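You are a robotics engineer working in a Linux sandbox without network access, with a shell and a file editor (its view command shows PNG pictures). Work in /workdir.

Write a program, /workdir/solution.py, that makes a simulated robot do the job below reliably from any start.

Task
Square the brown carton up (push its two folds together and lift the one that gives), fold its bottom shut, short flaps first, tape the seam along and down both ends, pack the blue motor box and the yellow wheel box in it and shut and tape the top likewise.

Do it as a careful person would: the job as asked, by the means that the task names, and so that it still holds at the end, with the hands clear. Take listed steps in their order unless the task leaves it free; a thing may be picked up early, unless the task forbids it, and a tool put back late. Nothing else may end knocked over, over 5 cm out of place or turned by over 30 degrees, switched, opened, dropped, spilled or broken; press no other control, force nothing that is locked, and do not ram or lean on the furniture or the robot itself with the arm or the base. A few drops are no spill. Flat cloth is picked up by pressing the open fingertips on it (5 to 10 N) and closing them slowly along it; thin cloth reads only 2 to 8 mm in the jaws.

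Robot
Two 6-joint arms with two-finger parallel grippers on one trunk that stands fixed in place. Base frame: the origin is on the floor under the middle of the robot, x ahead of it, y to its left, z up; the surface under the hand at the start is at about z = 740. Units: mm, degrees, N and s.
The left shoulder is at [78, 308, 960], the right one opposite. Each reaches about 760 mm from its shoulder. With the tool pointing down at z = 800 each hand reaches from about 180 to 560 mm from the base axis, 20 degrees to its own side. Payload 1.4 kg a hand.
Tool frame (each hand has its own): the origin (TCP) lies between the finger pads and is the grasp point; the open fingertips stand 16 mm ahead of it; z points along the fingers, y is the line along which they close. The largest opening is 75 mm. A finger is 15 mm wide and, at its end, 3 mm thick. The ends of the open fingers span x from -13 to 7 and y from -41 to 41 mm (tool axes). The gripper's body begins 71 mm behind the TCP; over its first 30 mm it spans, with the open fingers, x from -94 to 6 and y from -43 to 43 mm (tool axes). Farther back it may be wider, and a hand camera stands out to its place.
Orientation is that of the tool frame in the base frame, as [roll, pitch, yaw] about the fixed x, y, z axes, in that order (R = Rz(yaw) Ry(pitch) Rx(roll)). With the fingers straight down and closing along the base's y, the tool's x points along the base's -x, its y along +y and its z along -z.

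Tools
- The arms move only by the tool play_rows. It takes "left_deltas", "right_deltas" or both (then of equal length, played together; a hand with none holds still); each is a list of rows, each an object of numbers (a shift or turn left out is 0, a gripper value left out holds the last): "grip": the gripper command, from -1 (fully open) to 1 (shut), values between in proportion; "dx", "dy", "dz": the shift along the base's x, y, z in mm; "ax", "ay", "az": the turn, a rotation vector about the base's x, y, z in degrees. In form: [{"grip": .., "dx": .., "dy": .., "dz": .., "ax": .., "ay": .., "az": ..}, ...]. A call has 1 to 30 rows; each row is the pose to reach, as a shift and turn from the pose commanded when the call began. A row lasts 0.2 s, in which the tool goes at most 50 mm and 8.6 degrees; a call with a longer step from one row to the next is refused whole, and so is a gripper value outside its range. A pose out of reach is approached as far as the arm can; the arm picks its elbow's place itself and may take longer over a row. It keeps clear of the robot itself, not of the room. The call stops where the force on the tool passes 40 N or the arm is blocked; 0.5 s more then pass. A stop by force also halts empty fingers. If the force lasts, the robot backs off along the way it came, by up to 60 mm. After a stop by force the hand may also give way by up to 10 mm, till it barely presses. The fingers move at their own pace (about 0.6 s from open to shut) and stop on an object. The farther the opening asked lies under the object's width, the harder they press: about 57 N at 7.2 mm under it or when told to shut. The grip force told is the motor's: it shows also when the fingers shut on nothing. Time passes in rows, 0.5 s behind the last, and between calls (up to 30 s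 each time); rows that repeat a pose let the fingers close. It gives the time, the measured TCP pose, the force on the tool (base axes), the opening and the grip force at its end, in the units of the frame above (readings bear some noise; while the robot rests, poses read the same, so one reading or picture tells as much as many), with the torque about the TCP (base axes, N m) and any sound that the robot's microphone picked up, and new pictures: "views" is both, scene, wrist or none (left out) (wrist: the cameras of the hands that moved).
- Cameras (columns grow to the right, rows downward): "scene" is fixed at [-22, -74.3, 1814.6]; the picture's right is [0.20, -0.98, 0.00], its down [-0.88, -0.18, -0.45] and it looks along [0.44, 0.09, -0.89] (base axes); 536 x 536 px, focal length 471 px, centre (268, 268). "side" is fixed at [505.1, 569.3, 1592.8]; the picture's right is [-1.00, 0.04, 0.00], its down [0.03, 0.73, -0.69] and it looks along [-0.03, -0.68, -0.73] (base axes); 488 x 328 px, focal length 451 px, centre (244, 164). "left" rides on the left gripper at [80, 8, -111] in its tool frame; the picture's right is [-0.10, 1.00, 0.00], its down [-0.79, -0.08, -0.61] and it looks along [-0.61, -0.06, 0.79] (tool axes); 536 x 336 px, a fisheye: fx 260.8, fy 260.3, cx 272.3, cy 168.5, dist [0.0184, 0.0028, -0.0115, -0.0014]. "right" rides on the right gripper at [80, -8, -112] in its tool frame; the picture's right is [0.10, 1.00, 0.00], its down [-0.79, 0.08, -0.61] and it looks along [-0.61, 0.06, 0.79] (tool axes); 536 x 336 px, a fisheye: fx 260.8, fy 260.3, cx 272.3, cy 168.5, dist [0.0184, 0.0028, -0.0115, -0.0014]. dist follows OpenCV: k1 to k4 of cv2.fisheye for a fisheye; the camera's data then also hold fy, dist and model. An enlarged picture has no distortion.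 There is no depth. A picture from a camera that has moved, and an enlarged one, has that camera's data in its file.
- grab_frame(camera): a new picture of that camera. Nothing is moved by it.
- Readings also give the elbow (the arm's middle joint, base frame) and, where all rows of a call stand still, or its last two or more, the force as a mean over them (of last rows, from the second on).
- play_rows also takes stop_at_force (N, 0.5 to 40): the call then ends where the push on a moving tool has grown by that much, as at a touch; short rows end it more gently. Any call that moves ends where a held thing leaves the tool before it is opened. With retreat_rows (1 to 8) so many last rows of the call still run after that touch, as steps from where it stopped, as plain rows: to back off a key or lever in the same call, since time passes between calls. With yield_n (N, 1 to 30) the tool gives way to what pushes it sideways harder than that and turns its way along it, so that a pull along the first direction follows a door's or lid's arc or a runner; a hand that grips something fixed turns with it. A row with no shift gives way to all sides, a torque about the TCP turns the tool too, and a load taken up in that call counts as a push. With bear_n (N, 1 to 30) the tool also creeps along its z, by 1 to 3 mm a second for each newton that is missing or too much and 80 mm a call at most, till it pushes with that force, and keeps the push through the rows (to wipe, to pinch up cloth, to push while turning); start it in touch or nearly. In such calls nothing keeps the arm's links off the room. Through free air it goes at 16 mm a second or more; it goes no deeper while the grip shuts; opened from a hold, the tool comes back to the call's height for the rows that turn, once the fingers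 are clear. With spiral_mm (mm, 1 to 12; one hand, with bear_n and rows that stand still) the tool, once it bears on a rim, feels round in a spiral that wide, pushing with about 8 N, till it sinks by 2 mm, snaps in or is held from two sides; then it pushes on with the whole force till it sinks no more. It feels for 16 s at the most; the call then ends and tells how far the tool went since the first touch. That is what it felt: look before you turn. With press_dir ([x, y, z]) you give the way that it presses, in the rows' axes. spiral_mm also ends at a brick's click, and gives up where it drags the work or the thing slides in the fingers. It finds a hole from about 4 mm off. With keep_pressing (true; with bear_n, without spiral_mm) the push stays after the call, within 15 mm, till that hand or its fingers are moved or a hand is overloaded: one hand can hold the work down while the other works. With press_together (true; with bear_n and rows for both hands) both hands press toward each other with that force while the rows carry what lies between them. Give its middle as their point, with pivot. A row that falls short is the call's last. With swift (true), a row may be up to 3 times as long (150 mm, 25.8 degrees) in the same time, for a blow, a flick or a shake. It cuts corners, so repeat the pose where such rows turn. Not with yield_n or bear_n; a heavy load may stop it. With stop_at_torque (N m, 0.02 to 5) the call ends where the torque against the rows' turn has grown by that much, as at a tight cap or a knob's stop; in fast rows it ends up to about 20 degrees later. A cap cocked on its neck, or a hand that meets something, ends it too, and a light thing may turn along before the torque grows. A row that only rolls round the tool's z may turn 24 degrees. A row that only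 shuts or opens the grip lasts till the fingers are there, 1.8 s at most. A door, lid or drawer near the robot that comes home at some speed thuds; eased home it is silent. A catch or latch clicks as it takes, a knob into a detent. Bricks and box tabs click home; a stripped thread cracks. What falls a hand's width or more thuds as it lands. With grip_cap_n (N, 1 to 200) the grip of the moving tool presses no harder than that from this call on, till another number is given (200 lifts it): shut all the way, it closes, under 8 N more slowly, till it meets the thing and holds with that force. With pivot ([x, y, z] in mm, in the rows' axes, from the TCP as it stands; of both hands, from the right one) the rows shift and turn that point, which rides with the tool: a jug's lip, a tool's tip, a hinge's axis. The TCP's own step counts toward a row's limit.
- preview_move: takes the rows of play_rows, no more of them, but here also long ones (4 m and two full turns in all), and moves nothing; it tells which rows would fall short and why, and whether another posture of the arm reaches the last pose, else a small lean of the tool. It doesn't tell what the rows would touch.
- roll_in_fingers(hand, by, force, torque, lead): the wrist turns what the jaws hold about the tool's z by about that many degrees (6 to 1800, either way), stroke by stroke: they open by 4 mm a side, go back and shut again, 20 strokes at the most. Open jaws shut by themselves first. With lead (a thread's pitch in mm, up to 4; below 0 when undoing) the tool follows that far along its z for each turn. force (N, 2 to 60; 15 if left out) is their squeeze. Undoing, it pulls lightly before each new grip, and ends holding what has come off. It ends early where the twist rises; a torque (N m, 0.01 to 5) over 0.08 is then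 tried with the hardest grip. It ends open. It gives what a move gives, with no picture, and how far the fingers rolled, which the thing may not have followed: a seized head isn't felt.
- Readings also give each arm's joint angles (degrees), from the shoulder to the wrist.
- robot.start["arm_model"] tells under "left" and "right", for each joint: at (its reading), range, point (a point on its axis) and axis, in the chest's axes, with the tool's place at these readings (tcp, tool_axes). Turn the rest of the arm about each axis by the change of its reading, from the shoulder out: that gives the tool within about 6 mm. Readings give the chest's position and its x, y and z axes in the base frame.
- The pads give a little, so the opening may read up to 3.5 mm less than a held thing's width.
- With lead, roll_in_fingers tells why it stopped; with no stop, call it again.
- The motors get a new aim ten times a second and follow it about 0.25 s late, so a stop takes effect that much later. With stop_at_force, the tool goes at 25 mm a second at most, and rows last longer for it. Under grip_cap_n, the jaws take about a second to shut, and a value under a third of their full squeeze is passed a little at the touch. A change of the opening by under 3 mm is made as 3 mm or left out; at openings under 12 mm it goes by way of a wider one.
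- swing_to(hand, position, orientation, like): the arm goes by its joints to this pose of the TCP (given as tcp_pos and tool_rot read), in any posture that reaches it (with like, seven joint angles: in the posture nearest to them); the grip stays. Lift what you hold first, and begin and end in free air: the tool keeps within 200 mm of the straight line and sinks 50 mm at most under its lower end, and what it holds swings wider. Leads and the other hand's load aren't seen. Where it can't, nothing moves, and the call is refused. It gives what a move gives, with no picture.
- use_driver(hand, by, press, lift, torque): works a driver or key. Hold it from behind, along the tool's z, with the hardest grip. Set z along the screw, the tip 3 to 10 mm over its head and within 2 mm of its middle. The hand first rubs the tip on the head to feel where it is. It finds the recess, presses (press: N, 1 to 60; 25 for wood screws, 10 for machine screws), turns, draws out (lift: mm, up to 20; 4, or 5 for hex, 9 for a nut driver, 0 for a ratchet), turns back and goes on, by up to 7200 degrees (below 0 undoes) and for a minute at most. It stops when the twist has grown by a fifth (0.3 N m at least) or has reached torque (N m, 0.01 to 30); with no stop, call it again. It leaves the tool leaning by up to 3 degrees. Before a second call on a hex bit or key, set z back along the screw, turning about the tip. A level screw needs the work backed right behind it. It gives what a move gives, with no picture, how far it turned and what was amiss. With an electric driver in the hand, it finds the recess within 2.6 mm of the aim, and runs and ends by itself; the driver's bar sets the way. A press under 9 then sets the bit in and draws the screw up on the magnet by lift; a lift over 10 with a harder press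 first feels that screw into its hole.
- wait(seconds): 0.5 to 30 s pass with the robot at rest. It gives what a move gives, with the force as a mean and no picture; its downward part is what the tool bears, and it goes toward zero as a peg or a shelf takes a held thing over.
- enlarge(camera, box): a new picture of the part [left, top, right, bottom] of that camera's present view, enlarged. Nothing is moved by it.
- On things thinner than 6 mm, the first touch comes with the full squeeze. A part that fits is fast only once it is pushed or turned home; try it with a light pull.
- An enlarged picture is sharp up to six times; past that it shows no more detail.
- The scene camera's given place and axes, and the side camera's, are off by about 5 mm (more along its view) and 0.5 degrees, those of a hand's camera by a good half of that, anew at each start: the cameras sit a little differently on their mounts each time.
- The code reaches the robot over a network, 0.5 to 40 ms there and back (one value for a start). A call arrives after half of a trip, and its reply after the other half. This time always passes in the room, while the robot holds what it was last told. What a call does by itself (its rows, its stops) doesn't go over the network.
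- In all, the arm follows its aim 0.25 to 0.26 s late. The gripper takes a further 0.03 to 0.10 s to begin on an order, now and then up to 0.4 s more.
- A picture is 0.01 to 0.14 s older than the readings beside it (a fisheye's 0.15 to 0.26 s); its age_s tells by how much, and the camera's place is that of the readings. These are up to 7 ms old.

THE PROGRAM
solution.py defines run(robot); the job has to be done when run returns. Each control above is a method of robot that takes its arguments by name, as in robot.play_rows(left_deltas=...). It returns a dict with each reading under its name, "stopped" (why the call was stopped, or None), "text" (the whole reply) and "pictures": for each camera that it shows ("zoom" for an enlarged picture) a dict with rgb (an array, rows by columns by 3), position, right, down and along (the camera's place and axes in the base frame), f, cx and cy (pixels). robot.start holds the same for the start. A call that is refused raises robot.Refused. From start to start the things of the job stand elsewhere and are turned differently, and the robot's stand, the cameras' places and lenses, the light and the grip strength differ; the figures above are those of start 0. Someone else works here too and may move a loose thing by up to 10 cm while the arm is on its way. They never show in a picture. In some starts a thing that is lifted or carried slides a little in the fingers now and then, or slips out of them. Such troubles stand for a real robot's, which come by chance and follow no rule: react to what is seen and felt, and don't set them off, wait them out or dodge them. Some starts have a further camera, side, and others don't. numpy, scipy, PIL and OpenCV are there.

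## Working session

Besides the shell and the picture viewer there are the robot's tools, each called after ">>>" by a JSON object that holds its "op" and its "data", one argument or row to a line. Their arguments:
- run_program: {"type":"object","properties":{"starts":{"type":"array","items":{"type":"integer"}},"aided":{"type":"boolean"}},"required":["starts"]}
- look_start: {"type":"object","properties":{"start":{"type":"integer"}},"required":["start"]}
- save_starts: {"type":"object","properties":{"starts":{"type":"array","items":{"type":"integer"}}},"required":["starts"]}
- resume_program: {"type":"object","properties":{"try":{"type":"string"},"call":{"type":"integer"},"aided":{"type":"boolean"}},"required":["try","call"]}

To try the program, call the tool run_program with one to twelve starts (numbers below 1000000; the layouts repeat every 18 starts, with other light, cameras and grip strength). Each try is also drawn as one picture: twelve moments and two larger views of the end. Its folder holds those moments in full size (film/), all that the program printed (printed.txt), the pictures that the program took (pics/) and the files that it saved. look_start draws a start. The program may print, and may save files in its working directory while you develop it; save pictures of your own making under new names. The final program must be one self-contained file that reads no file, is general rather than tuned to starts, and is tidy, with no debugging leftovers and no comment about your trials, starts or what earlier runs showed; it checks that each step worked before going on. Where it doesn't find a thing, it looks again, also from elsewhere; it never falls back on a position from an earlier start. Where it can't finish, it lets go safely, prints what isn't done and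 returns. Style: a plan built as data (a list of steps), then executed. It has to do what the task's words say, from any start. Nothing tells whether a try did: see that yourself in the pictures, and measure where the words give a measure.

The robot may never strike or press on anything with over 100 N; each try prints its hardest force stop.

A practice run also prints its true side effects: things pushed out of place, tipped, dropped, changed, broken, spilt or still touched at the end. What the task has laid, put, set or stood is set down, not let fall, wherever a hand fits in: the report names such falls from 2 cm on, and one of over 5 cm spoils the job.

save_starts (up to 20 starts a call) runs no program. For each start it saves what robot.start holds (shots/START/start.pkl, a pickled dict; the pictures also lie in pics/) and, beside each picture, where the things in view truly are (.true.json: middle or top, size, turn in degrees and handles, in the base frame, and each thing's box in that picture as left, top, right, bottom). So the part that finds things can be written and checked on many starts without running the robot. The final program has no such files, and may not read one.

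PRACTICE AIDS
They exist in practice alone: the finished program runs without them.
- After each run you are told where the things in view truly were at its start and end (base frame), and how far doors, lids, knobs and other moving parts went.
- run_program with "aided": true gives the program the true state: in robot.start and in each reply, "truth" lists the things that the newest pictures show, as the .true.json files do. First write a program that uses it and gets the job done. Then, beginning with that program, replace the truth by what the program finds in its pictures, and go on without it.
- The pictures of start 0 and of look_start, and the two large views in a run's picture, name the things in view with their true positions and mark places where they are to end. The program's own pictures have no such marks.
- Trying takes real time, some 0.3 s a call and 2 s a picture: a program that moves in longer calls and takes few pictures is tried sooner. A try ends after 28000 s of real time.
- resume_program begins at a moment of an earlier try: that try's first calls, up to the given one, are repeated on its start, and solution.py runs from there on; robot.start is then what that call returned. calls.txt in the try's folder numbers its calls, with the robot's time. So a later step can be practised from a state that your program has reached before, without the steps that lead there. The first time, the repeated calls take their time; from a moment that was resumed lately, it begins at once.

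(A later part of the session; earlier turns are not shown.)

```bash
cd /workdir; wc -l src/*; cat src/70_job.py
```

```text
   125 src/10_geometry.py
   125 src/20_arm.py
   130 src/30_plan.py
    94 src/40_hands.py
   296 src/50_things.py
   280 src/55_sight.py
   123 src/56_calibration.py
    35 src/58_eyes.py
   450 src/60_strokes.py
   177 src/65_places.py
   821 src/70_job.py
  2656 total
# ---------------------------------------------------------------------------------------------- job

REST = {'left': vec(-6, -4, 106, 78, 90, -6), 'right': vec(-38, 0, 104, 76, 90, -38)}


# What a hand holds: the thing, balls that cover it, the way to set it down again, the way out from there,
# and the jaws' opening for that.
Load = namedtuple('Load', 'thing balls down out opening')


class Body:
    """Knows where the things are, and moves the arms among them."""

    def __init__(self, robot):
        self.hands = Hands(robot)
        self.eyes = Eyes(self.hands)
        self.troubles = Trouble, robot.Refused, ValueError  # the last comes from a search with nothing to choose
        self.bench = self.carton = self.gun = None
        self.maybe = []                                    # what the carton may have become since it was last seen
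        self.boxes = {}
        self.loads = {}
        self.rest = dict(REST)
        self.unsure = []                                   # where things may stand that are not found yet
        self.needed = []                                   # the patches of table that the work still takes
        self.jammed = False                                # whether the short flaps were stuck when last pushed
        self.leeway = 3

    def room(self, *without):
        things = [self.bench, self.gun, *self.boxes.values()]
        without += tuple(load.thing for load in self.loads.values())
        return TRUNK + self.unsure + [solid for thing in things for solid in (thing.bulk() if thing else ())
                                      if not any(thing is other for other in without)]

    def around(self, hand):
        """All that a hand has to keep clear of on its way."""
        return self.room() + self.carton_bulk() + self.arm(OTHER[hand], self.hands.q(OTHER[hand]))

    def carton_bulk(self):
        return [solid for carton in (self.carton, *self.maybe) if carton for solid in carton.bulk()]

    def held(self, hand):
        return self.loads[hand].balls if hand in self.loads else ()

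    def arm(self, hand, q):
        return arm_solids(hand, q, self.hands.width(hand), self.held(hand))

    def travel(self, goals, least=0):
        """Brings the hands through free air to their joint angles, one after the other."""
        hands = self.hands
        goals = {hand: q for hand, q in goals.items() if np.abs(q - hands.q(hand)).max() > 0.3}
        room = self.room() + self.carton_bulk()
        options = []
        for order in (list(goals), list(goals)[::-1]):
            q = {hand: hands.q(hand) for hand in SIDE}
            legs = []
            for hand in order:
                other = self.arm(OTHER[hand], q[OTHER[hand]])
                legs.append((hand, *route(hand, q[hand], goals[hand], room + other, hands.width(hand), self.held(hand))))
                q[hand] = goals[hand]
            options.append((min((clear for _, _, clear in legs), default=99), legs))
            if options[-1][0] > 12 or len(goals) < 2:
                break
        clear, legs = max(options, key=lambda option: option[0])
        if clear < 8: self.log('route', round(clear))  #dev
        if clear < least - self.leeway:
            raise Trouble('no free way for the arm')
        for hand, path, _ in legs:
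            hands.follow({hand: path[2::2]}, pace=35)

    def withdraw(self, hands=SIDE):
        self.travel({hand: self.rest[hand] for hand in hands}, least=-60)

    def start(self, strokes):
        """Sets the jaws and goes to the first station of the strokes."""
        self.log('margins', {hand[0]: (round(s.margin), round(s.cost)) for hand, s in strokes.items()})  #dev
        if tightest(strokes) < -self.leeway:
            raise Trouble('the hands cannot reach there')
        for hand, stroke in strokes.items():
            if hand not in self.loads and abs(self.hands.width(hand) - stroke.widths[0]) > 2:
                self.hands.jaws([hand], stroke.widths[0])
        self.travel({hand: stroke.q[0] for hand, stroke in strokes.items()})

    def play(self, strokes, first, last=None, pace=10, rest=0):
        self.hands.follow({hand: stroke.q[first:last] for hand, stroke in strokes.items()}, pace, rest)

    def act(self, strokes, pace):
        """Plays strokes on from their first station, and sets the jaws as the stations ask."""
        widths = next(iter(strokes.values())).widths
        for width, stations in itertools.groupby(range(1, len(widths)), widths.__getitem__):
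            stations = list(stations)
            if width != widths[stations[0] - 1]:
                self.hands.jaws(strokes, width, grip_cap_n=25)
            self.play(strokes, stations[0], stations[-1] + 1, pace, rest=1)

    def sink(self, hand, depth):
        """Lowers a hand in small steps till it meets something, and tells how far down that is."""
        hands = self.hands
        q, free = hands.q(hand), hands.lag(hand)[2]
        for way in range(3, depth + 1, 3):
            hands.follow({hand: moved(hand, q, -way * UP)}, rest=1)
            pressed = hands.lag(hand)[2] - free
            if pressed > 3:
                return way - pressed
        return depth

    def set_down(self, hand):
        load = self.loads[hand]
        self.travel({hand: load.down[0]}, least=-60)
        self.hands.follow({hand: load.down[1:]}, 8, rest=1)
        self.hands.jaws([hand], load.opening)
        del self.loads[hand]
        self.hands.follow({hand: load.out}, 15)

    def back_off(self, hand):
        hands = self.hands
        if hand not in self.loads:
            hands.jaws([hand], min(hands.width(hand) + 14, WIDEST))
        links = chain(hand, hands.q(hand))
        if links.tcp[2] < 1010:
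            back = moved(hand, hands.q(hand), -25 * links.R[:, 2])
            hands.follow({hand: [back, moved(hand, back, 50 * UP)]})

    def recover(self):
        """After trouble: backs the hands off, sets down what they hold, and looks where the carton is now."""
        if self.bench is None:
            return
        self.loads = {hand: load for hand, load in self.loads.items() if self.hands.width(hand) > 8}
        order = sorted(SIDE, key=lambda hand: hand in self.loads)
        moves = [(self.hands.relax, SIDE), *((self.back_off, hand) for hand in order), (self.withdraw, order[:1])]
        for move, detail in moves:
            with contextlib.suppress(*self.troubles):
                move(detail)
        for hand in list(self.loads):
            self.set_down(hand)
        self.withdraw()
        self.hands.settle()
        if self.gun:
            self.inspect()

    def look(self, *names):
        self.hands.wait(0.5)
        return self.eyes.look(*names)

    def peep(self, hand, points, facing=UP):
        """A picture of some points, taken by a hand from a posture that suits."""
        self.travel({hand: viewpoint(hand, self.rest[hand], self.around(hand), points, facing)})
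        return self.look(hand)

    def find(self, name, thing, pictures):
        """Finds a thing anywhere on the table: in the given pictures, or else in new ones, patch by patch."""
        turns = range(-80, 81, 16) if thing.paint == 'card' else range(0, 360 if thing.paint == 'red' else 180, 20)
        patches = [block(self.bench.at(along), self.bench.yaw, 260, 450, 0) for along in (-470, 470, -240, 240, 0)]
        for attempt in range(9):
            match = seek(pictures, self.bench, thing._replace(yaw=self.bench.yaw), turns)
            self.said('seek ' + name, match)  #dev
            if match.good or attempt and match.likely and isinstance(thing, Gun) and match.thing.tucked:
                return match.thing._replace(yaw=wrap(match.thing.yaw, 360))
            if match.likely and attempt % 2 == 0:
                points = np.vstack(match.thing.parts())
            elif patches:
                points = outline([patches.pop(0)])
            else:
                break
            hand = min(SIDE, key=lambda hand: radius(hand, points.mean(0)) + 1000 * (hand in self.loads))
            pictures = pictures + self.peep(hand, points)
            self.withdraw([hand])
        raise Trouble(f'the {name} is nowhere to be seen')

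    def spot(self, name, thing, hand):
        """Looks from a hand for a small thing near its last place, and all over the table if it is not there."""
        turns = range(-40, 41, 20) if thing.paint == 'red' else range(-90, 90, 30)
        match = locate(self.look(hand), thing, turns=turns, bench=self.bench)
        self.said(name, match)  #dev
        return match.thing if match.good else self.find(name, thing, self.look('scene', *SIDE))

    def spot_gun(self, expected):
        """Under the trunk the gun shows its hub alone, and is taken to be turned as expected."""
        if expected.tucked:
            match = locate(self.look('right'), expected, bench=self.bench)
            self.said('tucked gun', match)  #dev
            if match.likely and not match.good:
                return match.thing.spun(expected.yaw - match.thing.yaw)
        return self.spot('tape gun', expected, 'right')

    def inspect(self):
        """Looks at the carton from three sides, and all over the table if it is not near its last place."""
        self.withdraw()
        self.pictures = self.look('scene', *SIDE)
        guesses = [self.carton, *self.maybe]
        match = choose(self.pictures, guesses)
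        if not match.good:
            match = choose(self.pictures, [seek(self.pictures, self.bench, guess, range(-75, 76, 15)).thing for guess in guesses])
        self.said('carton', match)  #dev
        if not match.good:
            raise Trouble('the carton does not look as it should')
        self.carton, self.maybe = match.thing, []
        return self.carton

    def approach(self, plan):
        """Goes to the start of the strokes that plan gives, and makes sure that the carton is still there."""
        for _ in range(4):
            known = self.carton
            strokes = plan()
            self.start(strokes)
            self.said('still', locate(self.look('scene', *SIDE), known), quiet=True)  #dev
            if same_place(locate(self.look('scene', *SIDE), known).thing, known):
                return strokes
            if same_place(self.inspect(), known):
                self.start(strokes)
                return strokes
        raise Trouble('the carton does not stay where it is')


class Job(Body):
    # ---- getting ready

    def find_table(self):
        """Raises the arms, one after the other, till the scene camera sees the leaflet on the table."""
        hands = self.hands
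        for hand in ('right', 'left'):
            q = hands.q(hand)
            raised = vec(q[0], -15, 95, 78, 90, q[5])
            aside = vec(-38, -15, 95, 78, 90, -38) if hand == 'right' else raised
            hands.follow({hand: [*np.linspace(q, raised, 4)[1:], *np.linspace(raised, aside, 5)[1:]]}, 35, rest=2)
            scene, left, right = self.look('scene', *SIDE)
            board, likeness = find_board(scene)
            if likeness > 0.2:
                self.bench = find_bench([(scene, 1), (left, 0.5), (right, 0.5)], board)
                self.unsure = [block(self.bench.at(), self.bench.yaw, 1300, 700, 130)]
                return
        raise Trouble('the table with the leaflet is nowhere to be seen')

    def calibrate(self):
        """Shows the leaflet to both hands from many sides, and works out the errors of joints and cameras."""
        hands, eyes = self.hands, self.eyes
        for count in (9, 10, 11):
            self.withdraw(['left'])
            self.travel({'right': vec(-38, -15, 95, 78, 90, -38)}, least=-60)
            shots = [eyes.shoot('scene')]
            scene = eyes.develop(*shots[0])
            board = find_board(scene)[0]
            self.bench = self.bench._replace(board=board)
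            zoom = eyes.zoom(scene, board.spot(vec(-215, 215, -215, 215), vec(-5, -5, 310, 310)))
            master = Print(zoom, board, (np.abs(Print.RIGHT) < 205) & (np.abs(Print.HEIGHT - 150) < 145))
            sightings = []
            for hand in SIDE:
                for q in varied_views(hand, hands.q(hand), self.around(hand), board, count):
                    with contextlib.suppress(Trouble):
                        self.travel({hand: q}, least=18)
                        hands.wait(1)
                        shots.append(eyes.shoot(hand))
                        pixels = master.follow(Print(eyes.develop(*shots[-1]), board))
                        if pixels:
                            sightings.append(Sighting(hand, shots[-1][2][hand][0], shots[-1][1], *pixels))
                self.withdraw([hand])
            self.log('sightings', [sum(s.hand == hand for s in sightings) for hand in SIDE])  #dev
            if min(sum(sighting.hand == hand for sighting in sightings) for hand in SIDE) >= 6:
                found = adjust(board, zoom.camera, sightings)
                self.log('miss %.2f' % found.miss, *(np.round(v, 1).tolist() for v in (found.scene, *found.offsets.values())))  #dev
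                if found.miss < 0.9:
                    OFFSETS.update(found.offsets)
                    eyes.askew, eyes.seats = found.scene, found.seats
                    self.pictures = [eyes.develop(*shot) for shot in shots]
                    return
        raise Trouble("the hands' pictures of the leaflet do not agree")

    def survey(self):
        """Finds the things, and settles where the work is to be done."""
        board = find_board(self.pictures[0])[0]
        self.bench = find_bench([(picture, 0.2 if k else 1) for k, picture in enumerate(self.pictures)], board)
        self.withdraw()
        pictures = self.look('scene', *SIDE) + self.pictures[1:]
        self.carton = self.find('carton', Sleeve(0 * UP, 0, 2), pictures)
        self.boxes = {name: self.find(name, box, pictures) for name, box in BOXES.items()}
        self.gun, self.gun_home = self.find('tape gun', Gun(0 * UP, 0), pictures), None
        self.unsure = []
        room = TRUNK + self.bench.bulk()
        self.work, self.tape_yaw, self.hold = work_place(room, self.bench)
        self.folding = {end: place_for(short_strokes, room, self.bench, self.work, end) for end in RIM}
        standing = squarely(self.work, 'bottom').bulk()
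        busy = [block(self.work + UP * TABLE, yaw, 520, 400, 700) for yaw in (45, 135)]
        self.rest = {hand: viewpoint(hand, REST[hand], room + busy, corners(standing[0]), stay=0.06) for hand in SIDE}
        self.choose_packer(room)
        staying = [box for name, box in self.boxes.items() if self.packable(name)]
        self.opening = opening_place(self.room(*self.boxes.values()), self.bench, self.folding['bottom'], self.carton, staying)
< truncated lines 299-516 >
...hand, 36)
        self.play({hand: probe}, 0, 1, pace=15)
        self.log('sunk', sunk)  #dev
        if sunk < 36:
            shut = self.carton._replace(end='bottom', short=90, long=90)
            self.carton = shut if tape_seen(self.pictures, shut).sum() > 4 else Tumbled(shut.centre, shut.yaw, 90)
            raise Trouble('the carton did not swing right round')

    def bring(self, pose, within, degrees=5):
        """Shifts the opened carton to within some distance of a pose, turns it to that, and squares it."""
        for moves in range(8):
            here = self.carton
            goal = here._replace(centre=pose.centre, yaw=pose.yaw)
            if same_place(here, goal, within + 2 * moves, degrees + moves / 2) and here.gaping * abs(here.skew) < 7 + moves:
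                return
            ways = [(couple_strokes, here._replace(yaw=goal.yaw)), (carry_strokes, goal)]
            if size(here.centre - goal.centre) >= within + 2 * moves:
                ways = [(carry_strokes, goal._replace(yaw=square_yaw(goal.centre))), (shove_strokes, shoved(here, goal)[1]),
                        (couple_strokes, here._replace(yaw=square_yaw(here.centre)))]
            ways = [(flap_strokes, goal)] * here.gaping + [(wing_strokes, goal)] * here.winged \
                + [way for way in ways if not same_place(here, way[1])]
            plan, goal = next((way for way in ways if tightest(way[0](self.room(), here, way[1])) > 3 - self.leeway), ways[0])
            self.log(plan.__name__)  #dev
            strokes = self.approach(lambda: plan(self.room(), self.carton, goal))
            self.carton, self.maybe = goal, [self.carton]
            self.act(strokes, 7)
            self.inspect()
        raise Trouble('the carton does not come to its place')

    # ---- flaps and tape

    def spread_long(self):
        """Bends the long flaps outwards, since one that leans in stands in the way of the short ones."""
        self.bring(self.carton._replace(centre=self.work, yaw=self.tape_yaw), 25, 12)
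        strokes = self.approach(lambda: spread_strokes(self.room(), self.carton))
        self.play(strokes, 1, 5, pace=6, rest=10)
        self.st('spread'); self.peek(force=True)  #dev
        self.play(strokes, 5, pace=8)
        self.jammed = False
        self.inspect()

    def fold_short(self):
        if self.jammed:
            self.spread_long()
        self.bring(self.folding[self.carton.end], 18)
        strokes = self.approach(lambda: short_strokes(self.room(), self.carton))
        self.play(strokes, 1, 6, pace=8)
        self.st('half')  #dev
        self.jammed = max(size(self.hands.lag(hand) * FLAT) for hand in SIDE) > 35
        if self.jammed:
            raise Trouble('the short flaps are stuck')
        self.play(strokes, 6, len(SHORT_FOLD), pace=8)
        self.st('short'); self.peek()  #dev
        self.hands.wait(10)
        self.play(strokes, len(SHORT_FOLD), pace=15)
        self.carton = self.carton._replace(short=80, skew=0)
        self.check_flaps('short', 45)

    def check_flaps(self, kind, least):
        self.inspect()
        angles = flap_angles(views_of(self.pictures, self.carton, 60, self.bench), self.carton, kind)
        self.log(kind, angles.tolist())  #dev
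        if angles[:, 1].min() < least:
            self.carton = self.carton._replace(**{kind: angles.mean()})
            raise Trouble(f'the {kind} flaps do not stay down')

    def line_up(self, within, degrees):
        """Brings the carton to where it is taped, and closer to that if the gun's stroke would be too tight."""
        pose = self.carton._replace(centre=self.work, yaw=self.tape_yaw)
        self.bring(pose, within, degrees)
        if tape_stroke(self.room(self.gun), self.carton, self.hold).margin < 2 - self.leeway:
            self.bring(pose, 7, 2)

    def fold_long(self):
        self.line_up(18, 3.5)
        folded = len(LONG_FOLD)
        if self.carton.end == 'bottom':
            strokes = self.approach(lambda: {hand: long_stroke(self.room(), self.carton, hand) for hand in SIDE})
            self.play(strokes, 1, folded - 1, pace=8)
        else:
            strokes = self.approach(lambda: {'left': hold_stroke(self.room(), self.carton),
                                             'right': long_stroke(self.room(), self.carton, 'right', 80)})
            hold = strokes['left'].q
            self.hands.follow({'left': hold[1:4]}, 8)
            self.hands.follow({'left': hold[4:], 'right': strokes['right'].q[1:folded]}, 6)
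            self.st('right long'); self.peek()  #dev
            self.hands.follow({'left': hold[2::-1]}, 15)
            strokes['left'] = long_stroke(self.room(), self.carton, 'left', 60)
            self.start({'left': strokes['left']})
            self.play({'left': strokes['left']}, 1, folded - 1, pace=6)
        self.st('long'); self.peek()  #dev
        self.hands.wait(10)
        self.play(strokes, folded, pace=15)
        self.carton = self.carton._replace(short=90, long=53)
        self.check_flaps('long', 40)

    def look_at_gun(self, plan):
        """Goes to the start of the stroke that plan gives for the gun, and plans it anew for what the hand sees."""
        self.start({'right': plan()})
        for _ in range(3):
            before, self.gun = self.gun, self.spot_gun(self.gun)
            strokes = {'right': plan()}
            self.start(strokes)
            if same_place(self.gun, before, 25, 10):
                self.gun_home = self.gun_home or self.gun
                return strokes
        raise Trouble('the tape gun does not stay where it is')

    def drag_gun(self, goal):
        """Drags the gun to a place by the boss of its roll, in stages if the wrist cannot turn so far.
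        Drawn out from under the trunk, it shows how it was turned there."""
        def stage():
            return next((pose for pose in between(self.gun, goal)[:0:-1]
                         if drag_stroke(self.room(self.gun), self.gun, pose).margin > 0), goal)

        for _ in range(4):
            drag = self.look_at_gun(lambda: drag_stroke(self.room(self.gun), self.gun, stage()))['right'].q
            reached = stage()
            self.hands.follow({'right': drag[1]}, 8, rest=1)
            drag = moved('right', drag, (18 - self.sink('right', 24)) * UP)
            self.hands.follow({'right': drag[2]})
            self.grip_gun('boss', BOSS_WIDTH)
            self.st('boss', ['right'])  #dev
            self.hands.follow({'right': drag[3:-1]}, 8, rest=1)
            self.hands.jaws(['right'], 50)
            self.hands.follow({'right': drag[-1]}, 15)
            seen = self.spot_gun(reached)
            if self.gun is self.gun_home and self.gun.tucked:
                self.gun_home = self.gun.spun(wrap(seen.yaw - reached.yaw, 360))
            self.gun = seen
            if same_place(self.gun, goal, 25, 12):
                return
        raise Trouble('the tape gun does not come along')

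    def grip_gun(self, part, width):
        self.hands.jaws(['right'], 0, grip_cap_n=200)
        if abs(self.hands.width('right') - width) > 6:
            raise Trouble(f"the tape gun's {part} is not between the fingers")

    def take_gun(self):
        if gun_stroke(self.room(self.gun), self.gun, self.hold).margin < 8:
            self.drag_gun(gun_place(self.room(self.gun), self.bench, self.work, self.gun, self.hold))
        free = self.look_at_gun(lambda: gun_stroke(self.room(self.gun), self.gun, self.hold))['right'].q
        held = gun_stroke(self.room(self.gun), self.gun, self.hold, True).q
        self.hands.follow({'right': free[1:]}, 6, rest=1)
        self.grip_gun('handle', GUN_WIDTH)
        self.loads['right'] = Load(self.gun, self.hold.load, [*held, free[2]], free[1::-1], 45)
        self.eyes.look('right')  #dev
        self.hands.follow({'right': held[1::-1]}, 12)
        self.st('gun', ['right']); self.look('right')  #dev
        self.check_hold('right', 'tape gun', 12)

    def tape(self):
        if not self.taped():
            self.line_up(45, 12)
            self.carton = self.carton._replace(long=53)
            self.draw_tape()
            if not self.taped():
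                raise Trouble('the tape does not lie all along the seam and down both ends')

    def draw_tape(self):
        """The left hand holds the long flaps down while the right one draws the gun over the seam."""
        hands = self.hands
        self.take_gun()
        shut = self.carton._replace(long=90)
        tape = {'right': tape_stroke(self.room(), shut, self.hold)}
        straddle, beside = ({'left': stroke} for stroke in steady_strokes(self.room(), shut, self.hold, tape['right']))
        self.log('beside margin', round(beside['left'].margin))  #dev
        self.start(straddle)
        self.play(straddle, 1, 4, pace=8)
        self.carton = shut
        self.st('steady'); self.peek()  #dev
        self.start(tape)
        hands.heard = ''  #dev
        self.play(tape, 1, 4, pace=6, rest=2)
        self.st('far wall'); self.eyes.look('right'); self.peek()  #dev
        slid = self.climb(tape['right'].q[4:6])
        if slid > 4:
            tape = {'right': tape_stroke(self.room(), shut, self.hold._replace(place=self.hold.place - slid))}
            self.log('slid', round(slid), round(tape['right'].margin))  #dev
        self.play(tape, 6, len(TAPE_FAR), pace=6)
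        self.st('lid'); self.peek()  #dev
        self.play(straddle, 4)
        hands.jaws(['left'], 0)
        self.play(beside, 0, 3)
        self.st('beside'); self.peek()  #dev
        self.play(tape, len(TAPE_FAR), -len(TAPE_CUT), pace=6)
        self.st('near wall'); self.peek()  #dev
        hands.heard = ''
        for _ in range(3):
            self.play(tape, -len(TAPE_CUT), -3, pace=6)
            if 'snap' in hands.heard:
                break
        self.play(tape, -3, -1, pace=6)
        self.st('cut %d' % _); self.peek(); hands.heard = ''  #dev
        self.play(beside, 3)
        self.withdraw(['left'])
        self.play(tape, -1)
        self.eyes.look('right')  #dev
        self.set_down('right')
        self.gun = self.spot_gun(self.gun)
        self.check_flaps('long', 80)

    def climb(self, way):
        """Takes the roller up the far wall, and higher step by step till it rolls over the edge. Tells how much
        higher than usual that is, which is how far the gun has slid down in the fingers."""
        hands, roller = self.hands, self.hold.in_hand(ROLLER)
        start = hands.place('right', roller)
        hands.follow({'right': way[0]}, 6)
        for rise in range(0, 34, 3):
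            hands.follow({'right': moved('right', way[1], rise * UP)}, 6, rest=1)
            gone = hands.place('right', roller) - start
            self.log('climb', rise, *(round(dot(gone, axis)) for axis in (self.carton.along, self.carton.across, UP)))  #dev
            if dot(gone, self.carton.along) > 12 and gone[2] > 48:
                return gone[2] - 56
        raise Trouble('the tape gun does not come over the edge')

    def taped(self):
        """Looks for the tape along the seam and, from either side, down the end walls."""
        carton, pictures = self.carton, list(self.pictures)
        if carton.long < 80:
            return False
        for hand, end in SIDE.items():
            edge = carton.lid + end * (HALF_LONG + CARD) * carton.along
            pictures += self.peep(hand, outline([block(edge - 30 * UP, carton.yaw, 1, 100, 0)]), end * carton.along)
            self.withdraw([hand])
        self.log('tape at', self.r.n)  #dev
        return tape_seen(pictures, carton).all()

    def pack(self, name):
        if not self.holds(self.boxes[name]):
            self.put_in(name)
        del self.boxes[name]
        self.inspect()

    def holds(self, box):
        return distance(box.at(0, 0, 20), self.carton.bulk()) < -15

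    def put_in(self, name):
        first = len(self.boxes) == len(BOXES)
        self.needed = self.patches()
        self.bring(self.upright, 18)

        def plan(box):
            room = self.room(box)
            return best_packing(room + self.carton.bulk(), box, packing_grips(room, self.carton, self.packer, box, first))

        width = self.boxes[name].lengths[1]
        _, grip, _, stroke = self.take_box(name, plan, self.hop)
        self.log('pack', name, tuple(grip))  #dev
        pack = {grip.hand: stroke}
        self.start(pack)
        self.check_hold(grip.hand, name, 35)
        self.play(pack, 1, 6)
        self.st('down', [grip.hand])  #dev
        self.hands.jaws([grip.hand], width + 10)
        del self.loads[grip.hand]
        if first:
            self.play(pack, 6, 7)
            self.hands.jaws([grip.hand], 0)
        self.play(pack, 6 + first)
        inside = BOXES[name]._replace(centre=self.carton.at(14, 55 if first else -14, 8 - TABLE), yaw=self.carton.yaw)
        match = locate(self.look(grip.hand), inside)
        self.said('in ' + name, match)  #dev
        if not (match.likely and self.holds(match.thing)):
            raise Trouble(f'the {name} is not to be seen in the carton')

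    def return_gun(self):
        self.drag_gun(self.gun_home)
        self.withdraw()

    def perform(self, title, step, *details):
        """Does a step of the plan and tells whether it is done. After trouble it tries again, and then
        takes more of the margin that the strokes are planned with."""
        for attempt, self.leeway in enumerate(LEEWAYS):
            try:
                if attempt:
                    self.recover()
                step(self, *details)
                return True
            except self.troubles as trouble:
                print(f'Could not {title}: {trouble}.')
                self.troubled(trouble)  #dev
        with contextlib.suppress(*self.troubles):
            self.recover()
        return False


LEEWAYS = 3, 6, 6, 9, 9, 12, 14
PLAN = [
    ('find the table', Job.find_table),
    ('calibrate the arms and cameras', Job.calibrate),
    ('find the things', Job.survey),
    ('clear the work place', Job.clear_boxes),
    ('bring the flat carton within reach', Job.slide),
    ('square the carton up', Job.square_up),
    ('stand it with its bottom up', Job.stand_up),
    ('fold the short bottom flaps', Job.fold_short),
    ('fold the long bottom flaps', Job.fold_long),
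    ('tape the bottom', Job.tape),
    ('turn the carton over', Job.turn_over),
    ('pack the blue motor box', Job.pack, 'blue motor box'),
    ('pack the yellow wheel box', Job.pack, 'yellow wheel box'),
    ('fold the short top flaps', Job.fold_short),
    ('fold the long top flaps', Job.fold_long),
    ('tape the top', Job.tape),
    ('put the tape gun back', Job.return_gun),
]


def run(robot):
    job = Job(robot)
    for k, step in enumerate(PLAN):
        if not job.perform(*step):
            print('Not done: ' + '; '.join(title for title, *_ in PLAN[k:]) + '.')
            return
    print('The carton is packed, shut and taped.')
```

```bash
cd /workdir; sed -n 298,520p src/70_job.py
```

```text
        self.packer = min(SIDE, key=cost)
        self.upright = squarely(packing_place(room, self.bench, self.work, self.packer), 'top')
        self.packings = {name: packing_grips(room, self.upright, self.packer, box, k == 0)
                         for k, (name, box) in enumerate(self.boxes.items())}

    def patches(self):
        """The patches of table that the work still takes."""
        patches = work_patches(self.work, self.upright)
        if isinstance(self.carton, Sleeve):
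            parked = gun_place(self.room(self.gun, *self.boxes.values()), self.bench, self.work, self.gun, self.hold)
            patches += [elbow_room(self.opening)] + [solid for pose in between(self.carton, self.opening)
                                                     + between(self.gun, parked) for solid in pose.bulk()]
        return patches

    def packable(self, name):
        box = self.boxes[name]
        return best_packing(self.room(box), box, self.packings[name]) is not None

    def clear_boxes(self):
        """Moves the boxes, nearest first, till each is out of the way and can be packed from where it is."""
        self.needed = self.patches()
        for name in sorted(self.boxes, key=lambda name: radius(self.packer, self.boxes[name].centre)):
            for moves in range(5):
                if self.packable(name) and not in_the_way(self.boxes[name], self.needed):
                    break
                if moves == 4:
                    raise Trouble(f'found no good place for the {name}')
                self.hop(name)

    def hop(self, name):
        def plan(box):
            return best_hop(self.room(box), self.bench, self.carton, box, self.needed, self.packer, self.packings[name])

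        _, grip, goal = self.take_box(name, plan, self.fetch)
        self.log('hop', name, tuple(grip), goal.centre[:2], round(goal.yaw))  #dev
        lay = grasp_stroke(self.room(), goal, grip).q
        self.loads[grip.hand] = self.loads[grip.hand]._replace(down=lay[:1:-1], out=lay[1::-1])
        self.set_down(grip.hand)
        self.boxes[name] = self.spot(name, goal, grip.hand)
        self.withdraw([grip.hand])

    def take_box(self, name, plan, shift):
        """Picks a box up by the plan that is made for it, whose second part is the hold. While there is no
        such plan, the box is shifted."""
        for _ in range(7):
            box = self.boxes[name]
            chosen = plan(box)
            if chosen is None:
                shift(name)
                continue
            grip = chosen[1]
            self.withdraw([OTHER[grip.hand]])
            self.start({grip.hand: grasp_stroke(self.room(box), box, grip)})
            self.boxes[name] = seen = self.spot(name, box, grip.hand)
            if same_place(seen, box, 25, 12):
                break
        else:
            raise Trouble(f'the {name} cannot be grasped')
        grasp = {grip.hand: grasp_stroke(self.room(seen), seen, grip)}
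        self.travel({grip.hand: grasp[grip.hand].q[0]}, least=-60)
        self.play(grasp, 1, 3, pace=6, rest=1)
        self.hands.jaws([grip.hand], 0, grip_cap_n=25)
        if abs(self.hands.width(grip.hand) - seen.lengths[1]) > 12:
            raise Trouble(f'the {name} is not between the fingers')
        q = grasp[grip.hand].q
        self.loads[grip.hand] = Load(seen, grip.load(seen), q[:1:-1], q[1::-1], WIDEST)
        self.play(grasp, 3)
        self.st('lifted', [grip.hand])  #dev
        self.check_hold(grip.hand, name, 35)
        return chosen

    def check_hold(self, hand, name, least):
        if self.hands.width(hand) < least:
            raise Trouble(f'the {name} slipped out of the fingers')

    def fetch(self, name):
        """Brings a box that lies too far and too much across for the jaws a little nearer, or turns it."""
        for seen in (False, True):
            box = self.boxes[name]
            strokes, goal = fetch_strokes(self.room(box) + self.carton.bulk() * isinstance(self.carton, Carton), box)
            hand, = strokes
            self.withdraw([OTHER[hand]])
            self.start(strokes)
            if seen:
                self.log('fetch', name, hand, strokes[hand].widths[0], goal.centre[:2], round(goal.yaw))  #dev
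                self.act(strokes, 7)
            self.boxes[name] = self.spot(name, goal if seen else box, hand)

    # ---- from the flat carton to a standing one

    def slide(self):
        """Slides the flat carton to where both hands reach its folds."""
        hands = self.hands
        for moves in range(9):
            if same_place(self.inspect(), self.opening, 22 + 2.5 * moves, 4 + 0.6 * moves):
                return
            strokes = self.approach(lambda: slide_strokes(self.room(), self.bench, self.carton, self.opening))
            self.carton, self.maybe = self.opening, [self.opening._replace(yaw=self.carton.yaw), self.carton]
            self.play(strokes, 1, 2)
            last = len(next(iter(strokes.values())).q) - 2
            trims = {hand: 0 * UP for hand in strokes}
            for k in [2, *range(2, last + 1), last, last]:
                hands.follow({hand: moved(hand, s.q[k], trims[hand]) for hand, s in strokes.items()}, 8, rest=2)
                behind = {hand: (s.at[k] - hands.place(hand, s.point)) * FLAT for hand, s in strokes.items()}
                trims = {hand: trims[hand] + 0.7 * behind[hand] + 0.7 * (hands.lag(hand)[2] - 4.5) * UP for hand in strokes}
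                self.st('slide %s' % [round(size(b)) for b in behind.values()], strokes)  #dev
                if max(map(size, behind.values())) > 25:
                    break
            hands.relax(strokes)
            hands.follow({hand: moved(hand, hands.q(hand), 50 * UP) for hand in strokes})
        raise Trouble('the flat carton does not slide')

    def square_up(self):
        """Pushes the two folds together, lifts the right one and carries it over till the carton stays square."""
        for height, force in ((9.3, 22), (8, 23), (6.8, 23), (10.5, 24), (5.8, 24)):
            if abs(self.carton.angle - 90) < 15:
                return
            if self.carton.angle < 5:
                self.slide()
            strokes = self.approach(lambda: {'left': anvil_stroke(self.room(), self.carton, force),
                                             'right': raise_stroke(self.room(), self.carton, force)})
            self.maybe = [self.carton._replace(angle=90)]
            self.play(strokes, 1, 4, pace=6, rest=2)
            lift = strokes['right'] if self.carton.angle > 5 else self.break_open(strokes, height)
            if lift:
                self.carry_over(strokes['left'], lift)
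            else:
                self.hands.relax(SIDE)
                self.play(strokes, 0, 1)
            self.inspect()
        if abs(self.carton.angle - 90) >= 15:
            raise Trouble('the carton does not stay square')

    def break_open(self, strokes, height):
        """Feels for the right fold at a height over the table, and pushes and lifts it against the left hand.
        Gives the right hand's stroke as it fits the fold, or None if it missed that."""
        hands, along = self.hands, self.carton.along
        anvil, lift = strokes['left'], strokes['right']
        self.st('table')  #dev
        wanted = hands.place('right', PAD_EDGE)[2] + height
        trim = 0 * UP
        for _ in range(16):
            hands.follow({'right': moved('right', lift.q[4], trim)}, 6, rest=2)
            tip = hands.place('right', PAD_EDGE)
            if -dot(hands.lag('right'), along) > 10:
                break
            trim = trim + 5 * along + 0.8 * (wanted - tip[2]) * UP
        else:
            return None
        self.log('h %.1f after %d' % (tip[2] - wanted + height, _))  #dev
        lift = lift._replace(q=moved('right', lift.q, along * dot(tip - lift.at[5], along) + UP * (wanted - TABLE - 11)))
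        hands.follow({'left': anvil.q[4:8], 'right': lift.q[5:9]}, 6, rest=2)
        span = dot(hands.place('left', anvil.point) - hands.place('right', PAD_EDGE), along)
        self.log('span', round(span, 1)); self.st('push'); self.peek(force=True)  #dev
        return lift if span > 350 else None

    def carry_over(self, anvil, lift):
        """The right hand takes the raised fold round its arc, yields where it presses too hard on the wall,
        and holds it there till the creases have set."""
        hands, along = self.hands, self.carton.along
        angles = [angle for angle, _, _ in RAISING if angle >= self.carton.angle]
        arc = lift.q[-3 - len(angles):-3]
        hands.follow({'left': anvil.q[8], 'right': arc[0]}, 8)
        relief = 0.0
        for angle, q in zip(angles[1:], arc[1:]):
            hands.follow({'right': moved('right', q, relief * UP)}, 8, rest=1)
            relief += max(dot(hands.lag('right'), mix(-along, UP, angle)) - 4, 0)
            if angle == 102:
                hands.follow({'left': anvil.q[9:]})
        self.st('over relief %.0f' % relief); self.peek()  #dev
        hands.wait(10)
        hands.follow({'right': moved('right', lift.q[-3:], relief * UP)}, 12)
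        self.carton, self.maybe = self.carton._replace(angle=92), []

    def swing(self, plan, goal):
        """Pinches the carton between two finger tips and lifts it, so that it swings round."""
        strokes = self.approach(lambda: plan(self.room(), self.carton, goal))
        self.carton, self.maybe = goal, [self.carton] * (goal.end == 'bottom')
        self.play(strokes, 1, 4, pace=6, rest=2)
        self.st('pinched')  #dev
        self.play(strokes, 4, 7, pace=7, rest=4)
        self.st('hanging'); self.peek(force=True)  #dev
        self.play(strokes, 7, -2, pace=6, rest=2)
        self.play(strokes, -2)
        if self.inspect().end != goal.end:
            raise Trouble('the carton did not swing round')

    def stand_up(self):
        if isinstance(self.carton, Sleeve):
            self.square_up()
            goal = self.folding['bottom']
            if tightest(stand_strokes(self.room(), self.carton, goal)) < 1:
                self.bring(self.opening, 35, 3)
            self.swing(stand_strokes, goal)

    def turn_over(self):
        """Swings the carton round, and feels that its open top is up, which its outline does not tell."""
        if self.carton.end == 'bottom':
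            self.bring(place_for(lambda room, carton: flip_strokes(room, carton, self.upright),
                                 self.room(), self.bench, self.work, 'bottom'), 25)
        if self.carton.end != 'top':
            self.swing(flip_strokes, self.upright)
        hand, probe = min(((hand, probe_stroke(self.room(), self.carton, hand)) for hand in SIDE), key=lambda way: way[1].cost)
        self.start({hand: probe})
        self.play({hand: probe}, 1, 2, rest=1)
        sunk = self.sink(hand, 36)
        self.play({hand: probe}, 0, 1, pace=15)
        self.log('sunk', sunk)  #dev
        if sunk < 36:
            shut = self.carton._replace(end='bottom', short=90, long=90)
            self.carton = shut if tape_seen(self.pictures, shut).sum() > 4 else Tumbled(shut.centre, shut.yaw, 90)
            raise Trouble('the carton did not swing right round')

    def bring(self, pose, within, degrees=5):
        """Shifts the opened carton to within some distance of a pose, turns it to that, and squares it."""
        for moves in range(8):
            here = self.carton
            goal = here._replace(centre=pose.centre, yaw=pose.yaw)
            if same_place(here, goal, within + 2 * moves, degrees + moves / 2) and here.gaping * abs(here.skew) < 7 + moves:
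                return
            ways = [(couple_strokes, here._replace(yaw=goal.yaw)), (carry_strokes, goal)]
            if size(here.centre - goal.centre) >= within + 2 * moves:
                ways = [(carry_strokes, goal._replace(yaw=square_yaw(goal.centre))), (shove_strokes, shoved(here, goal)[1]),
```

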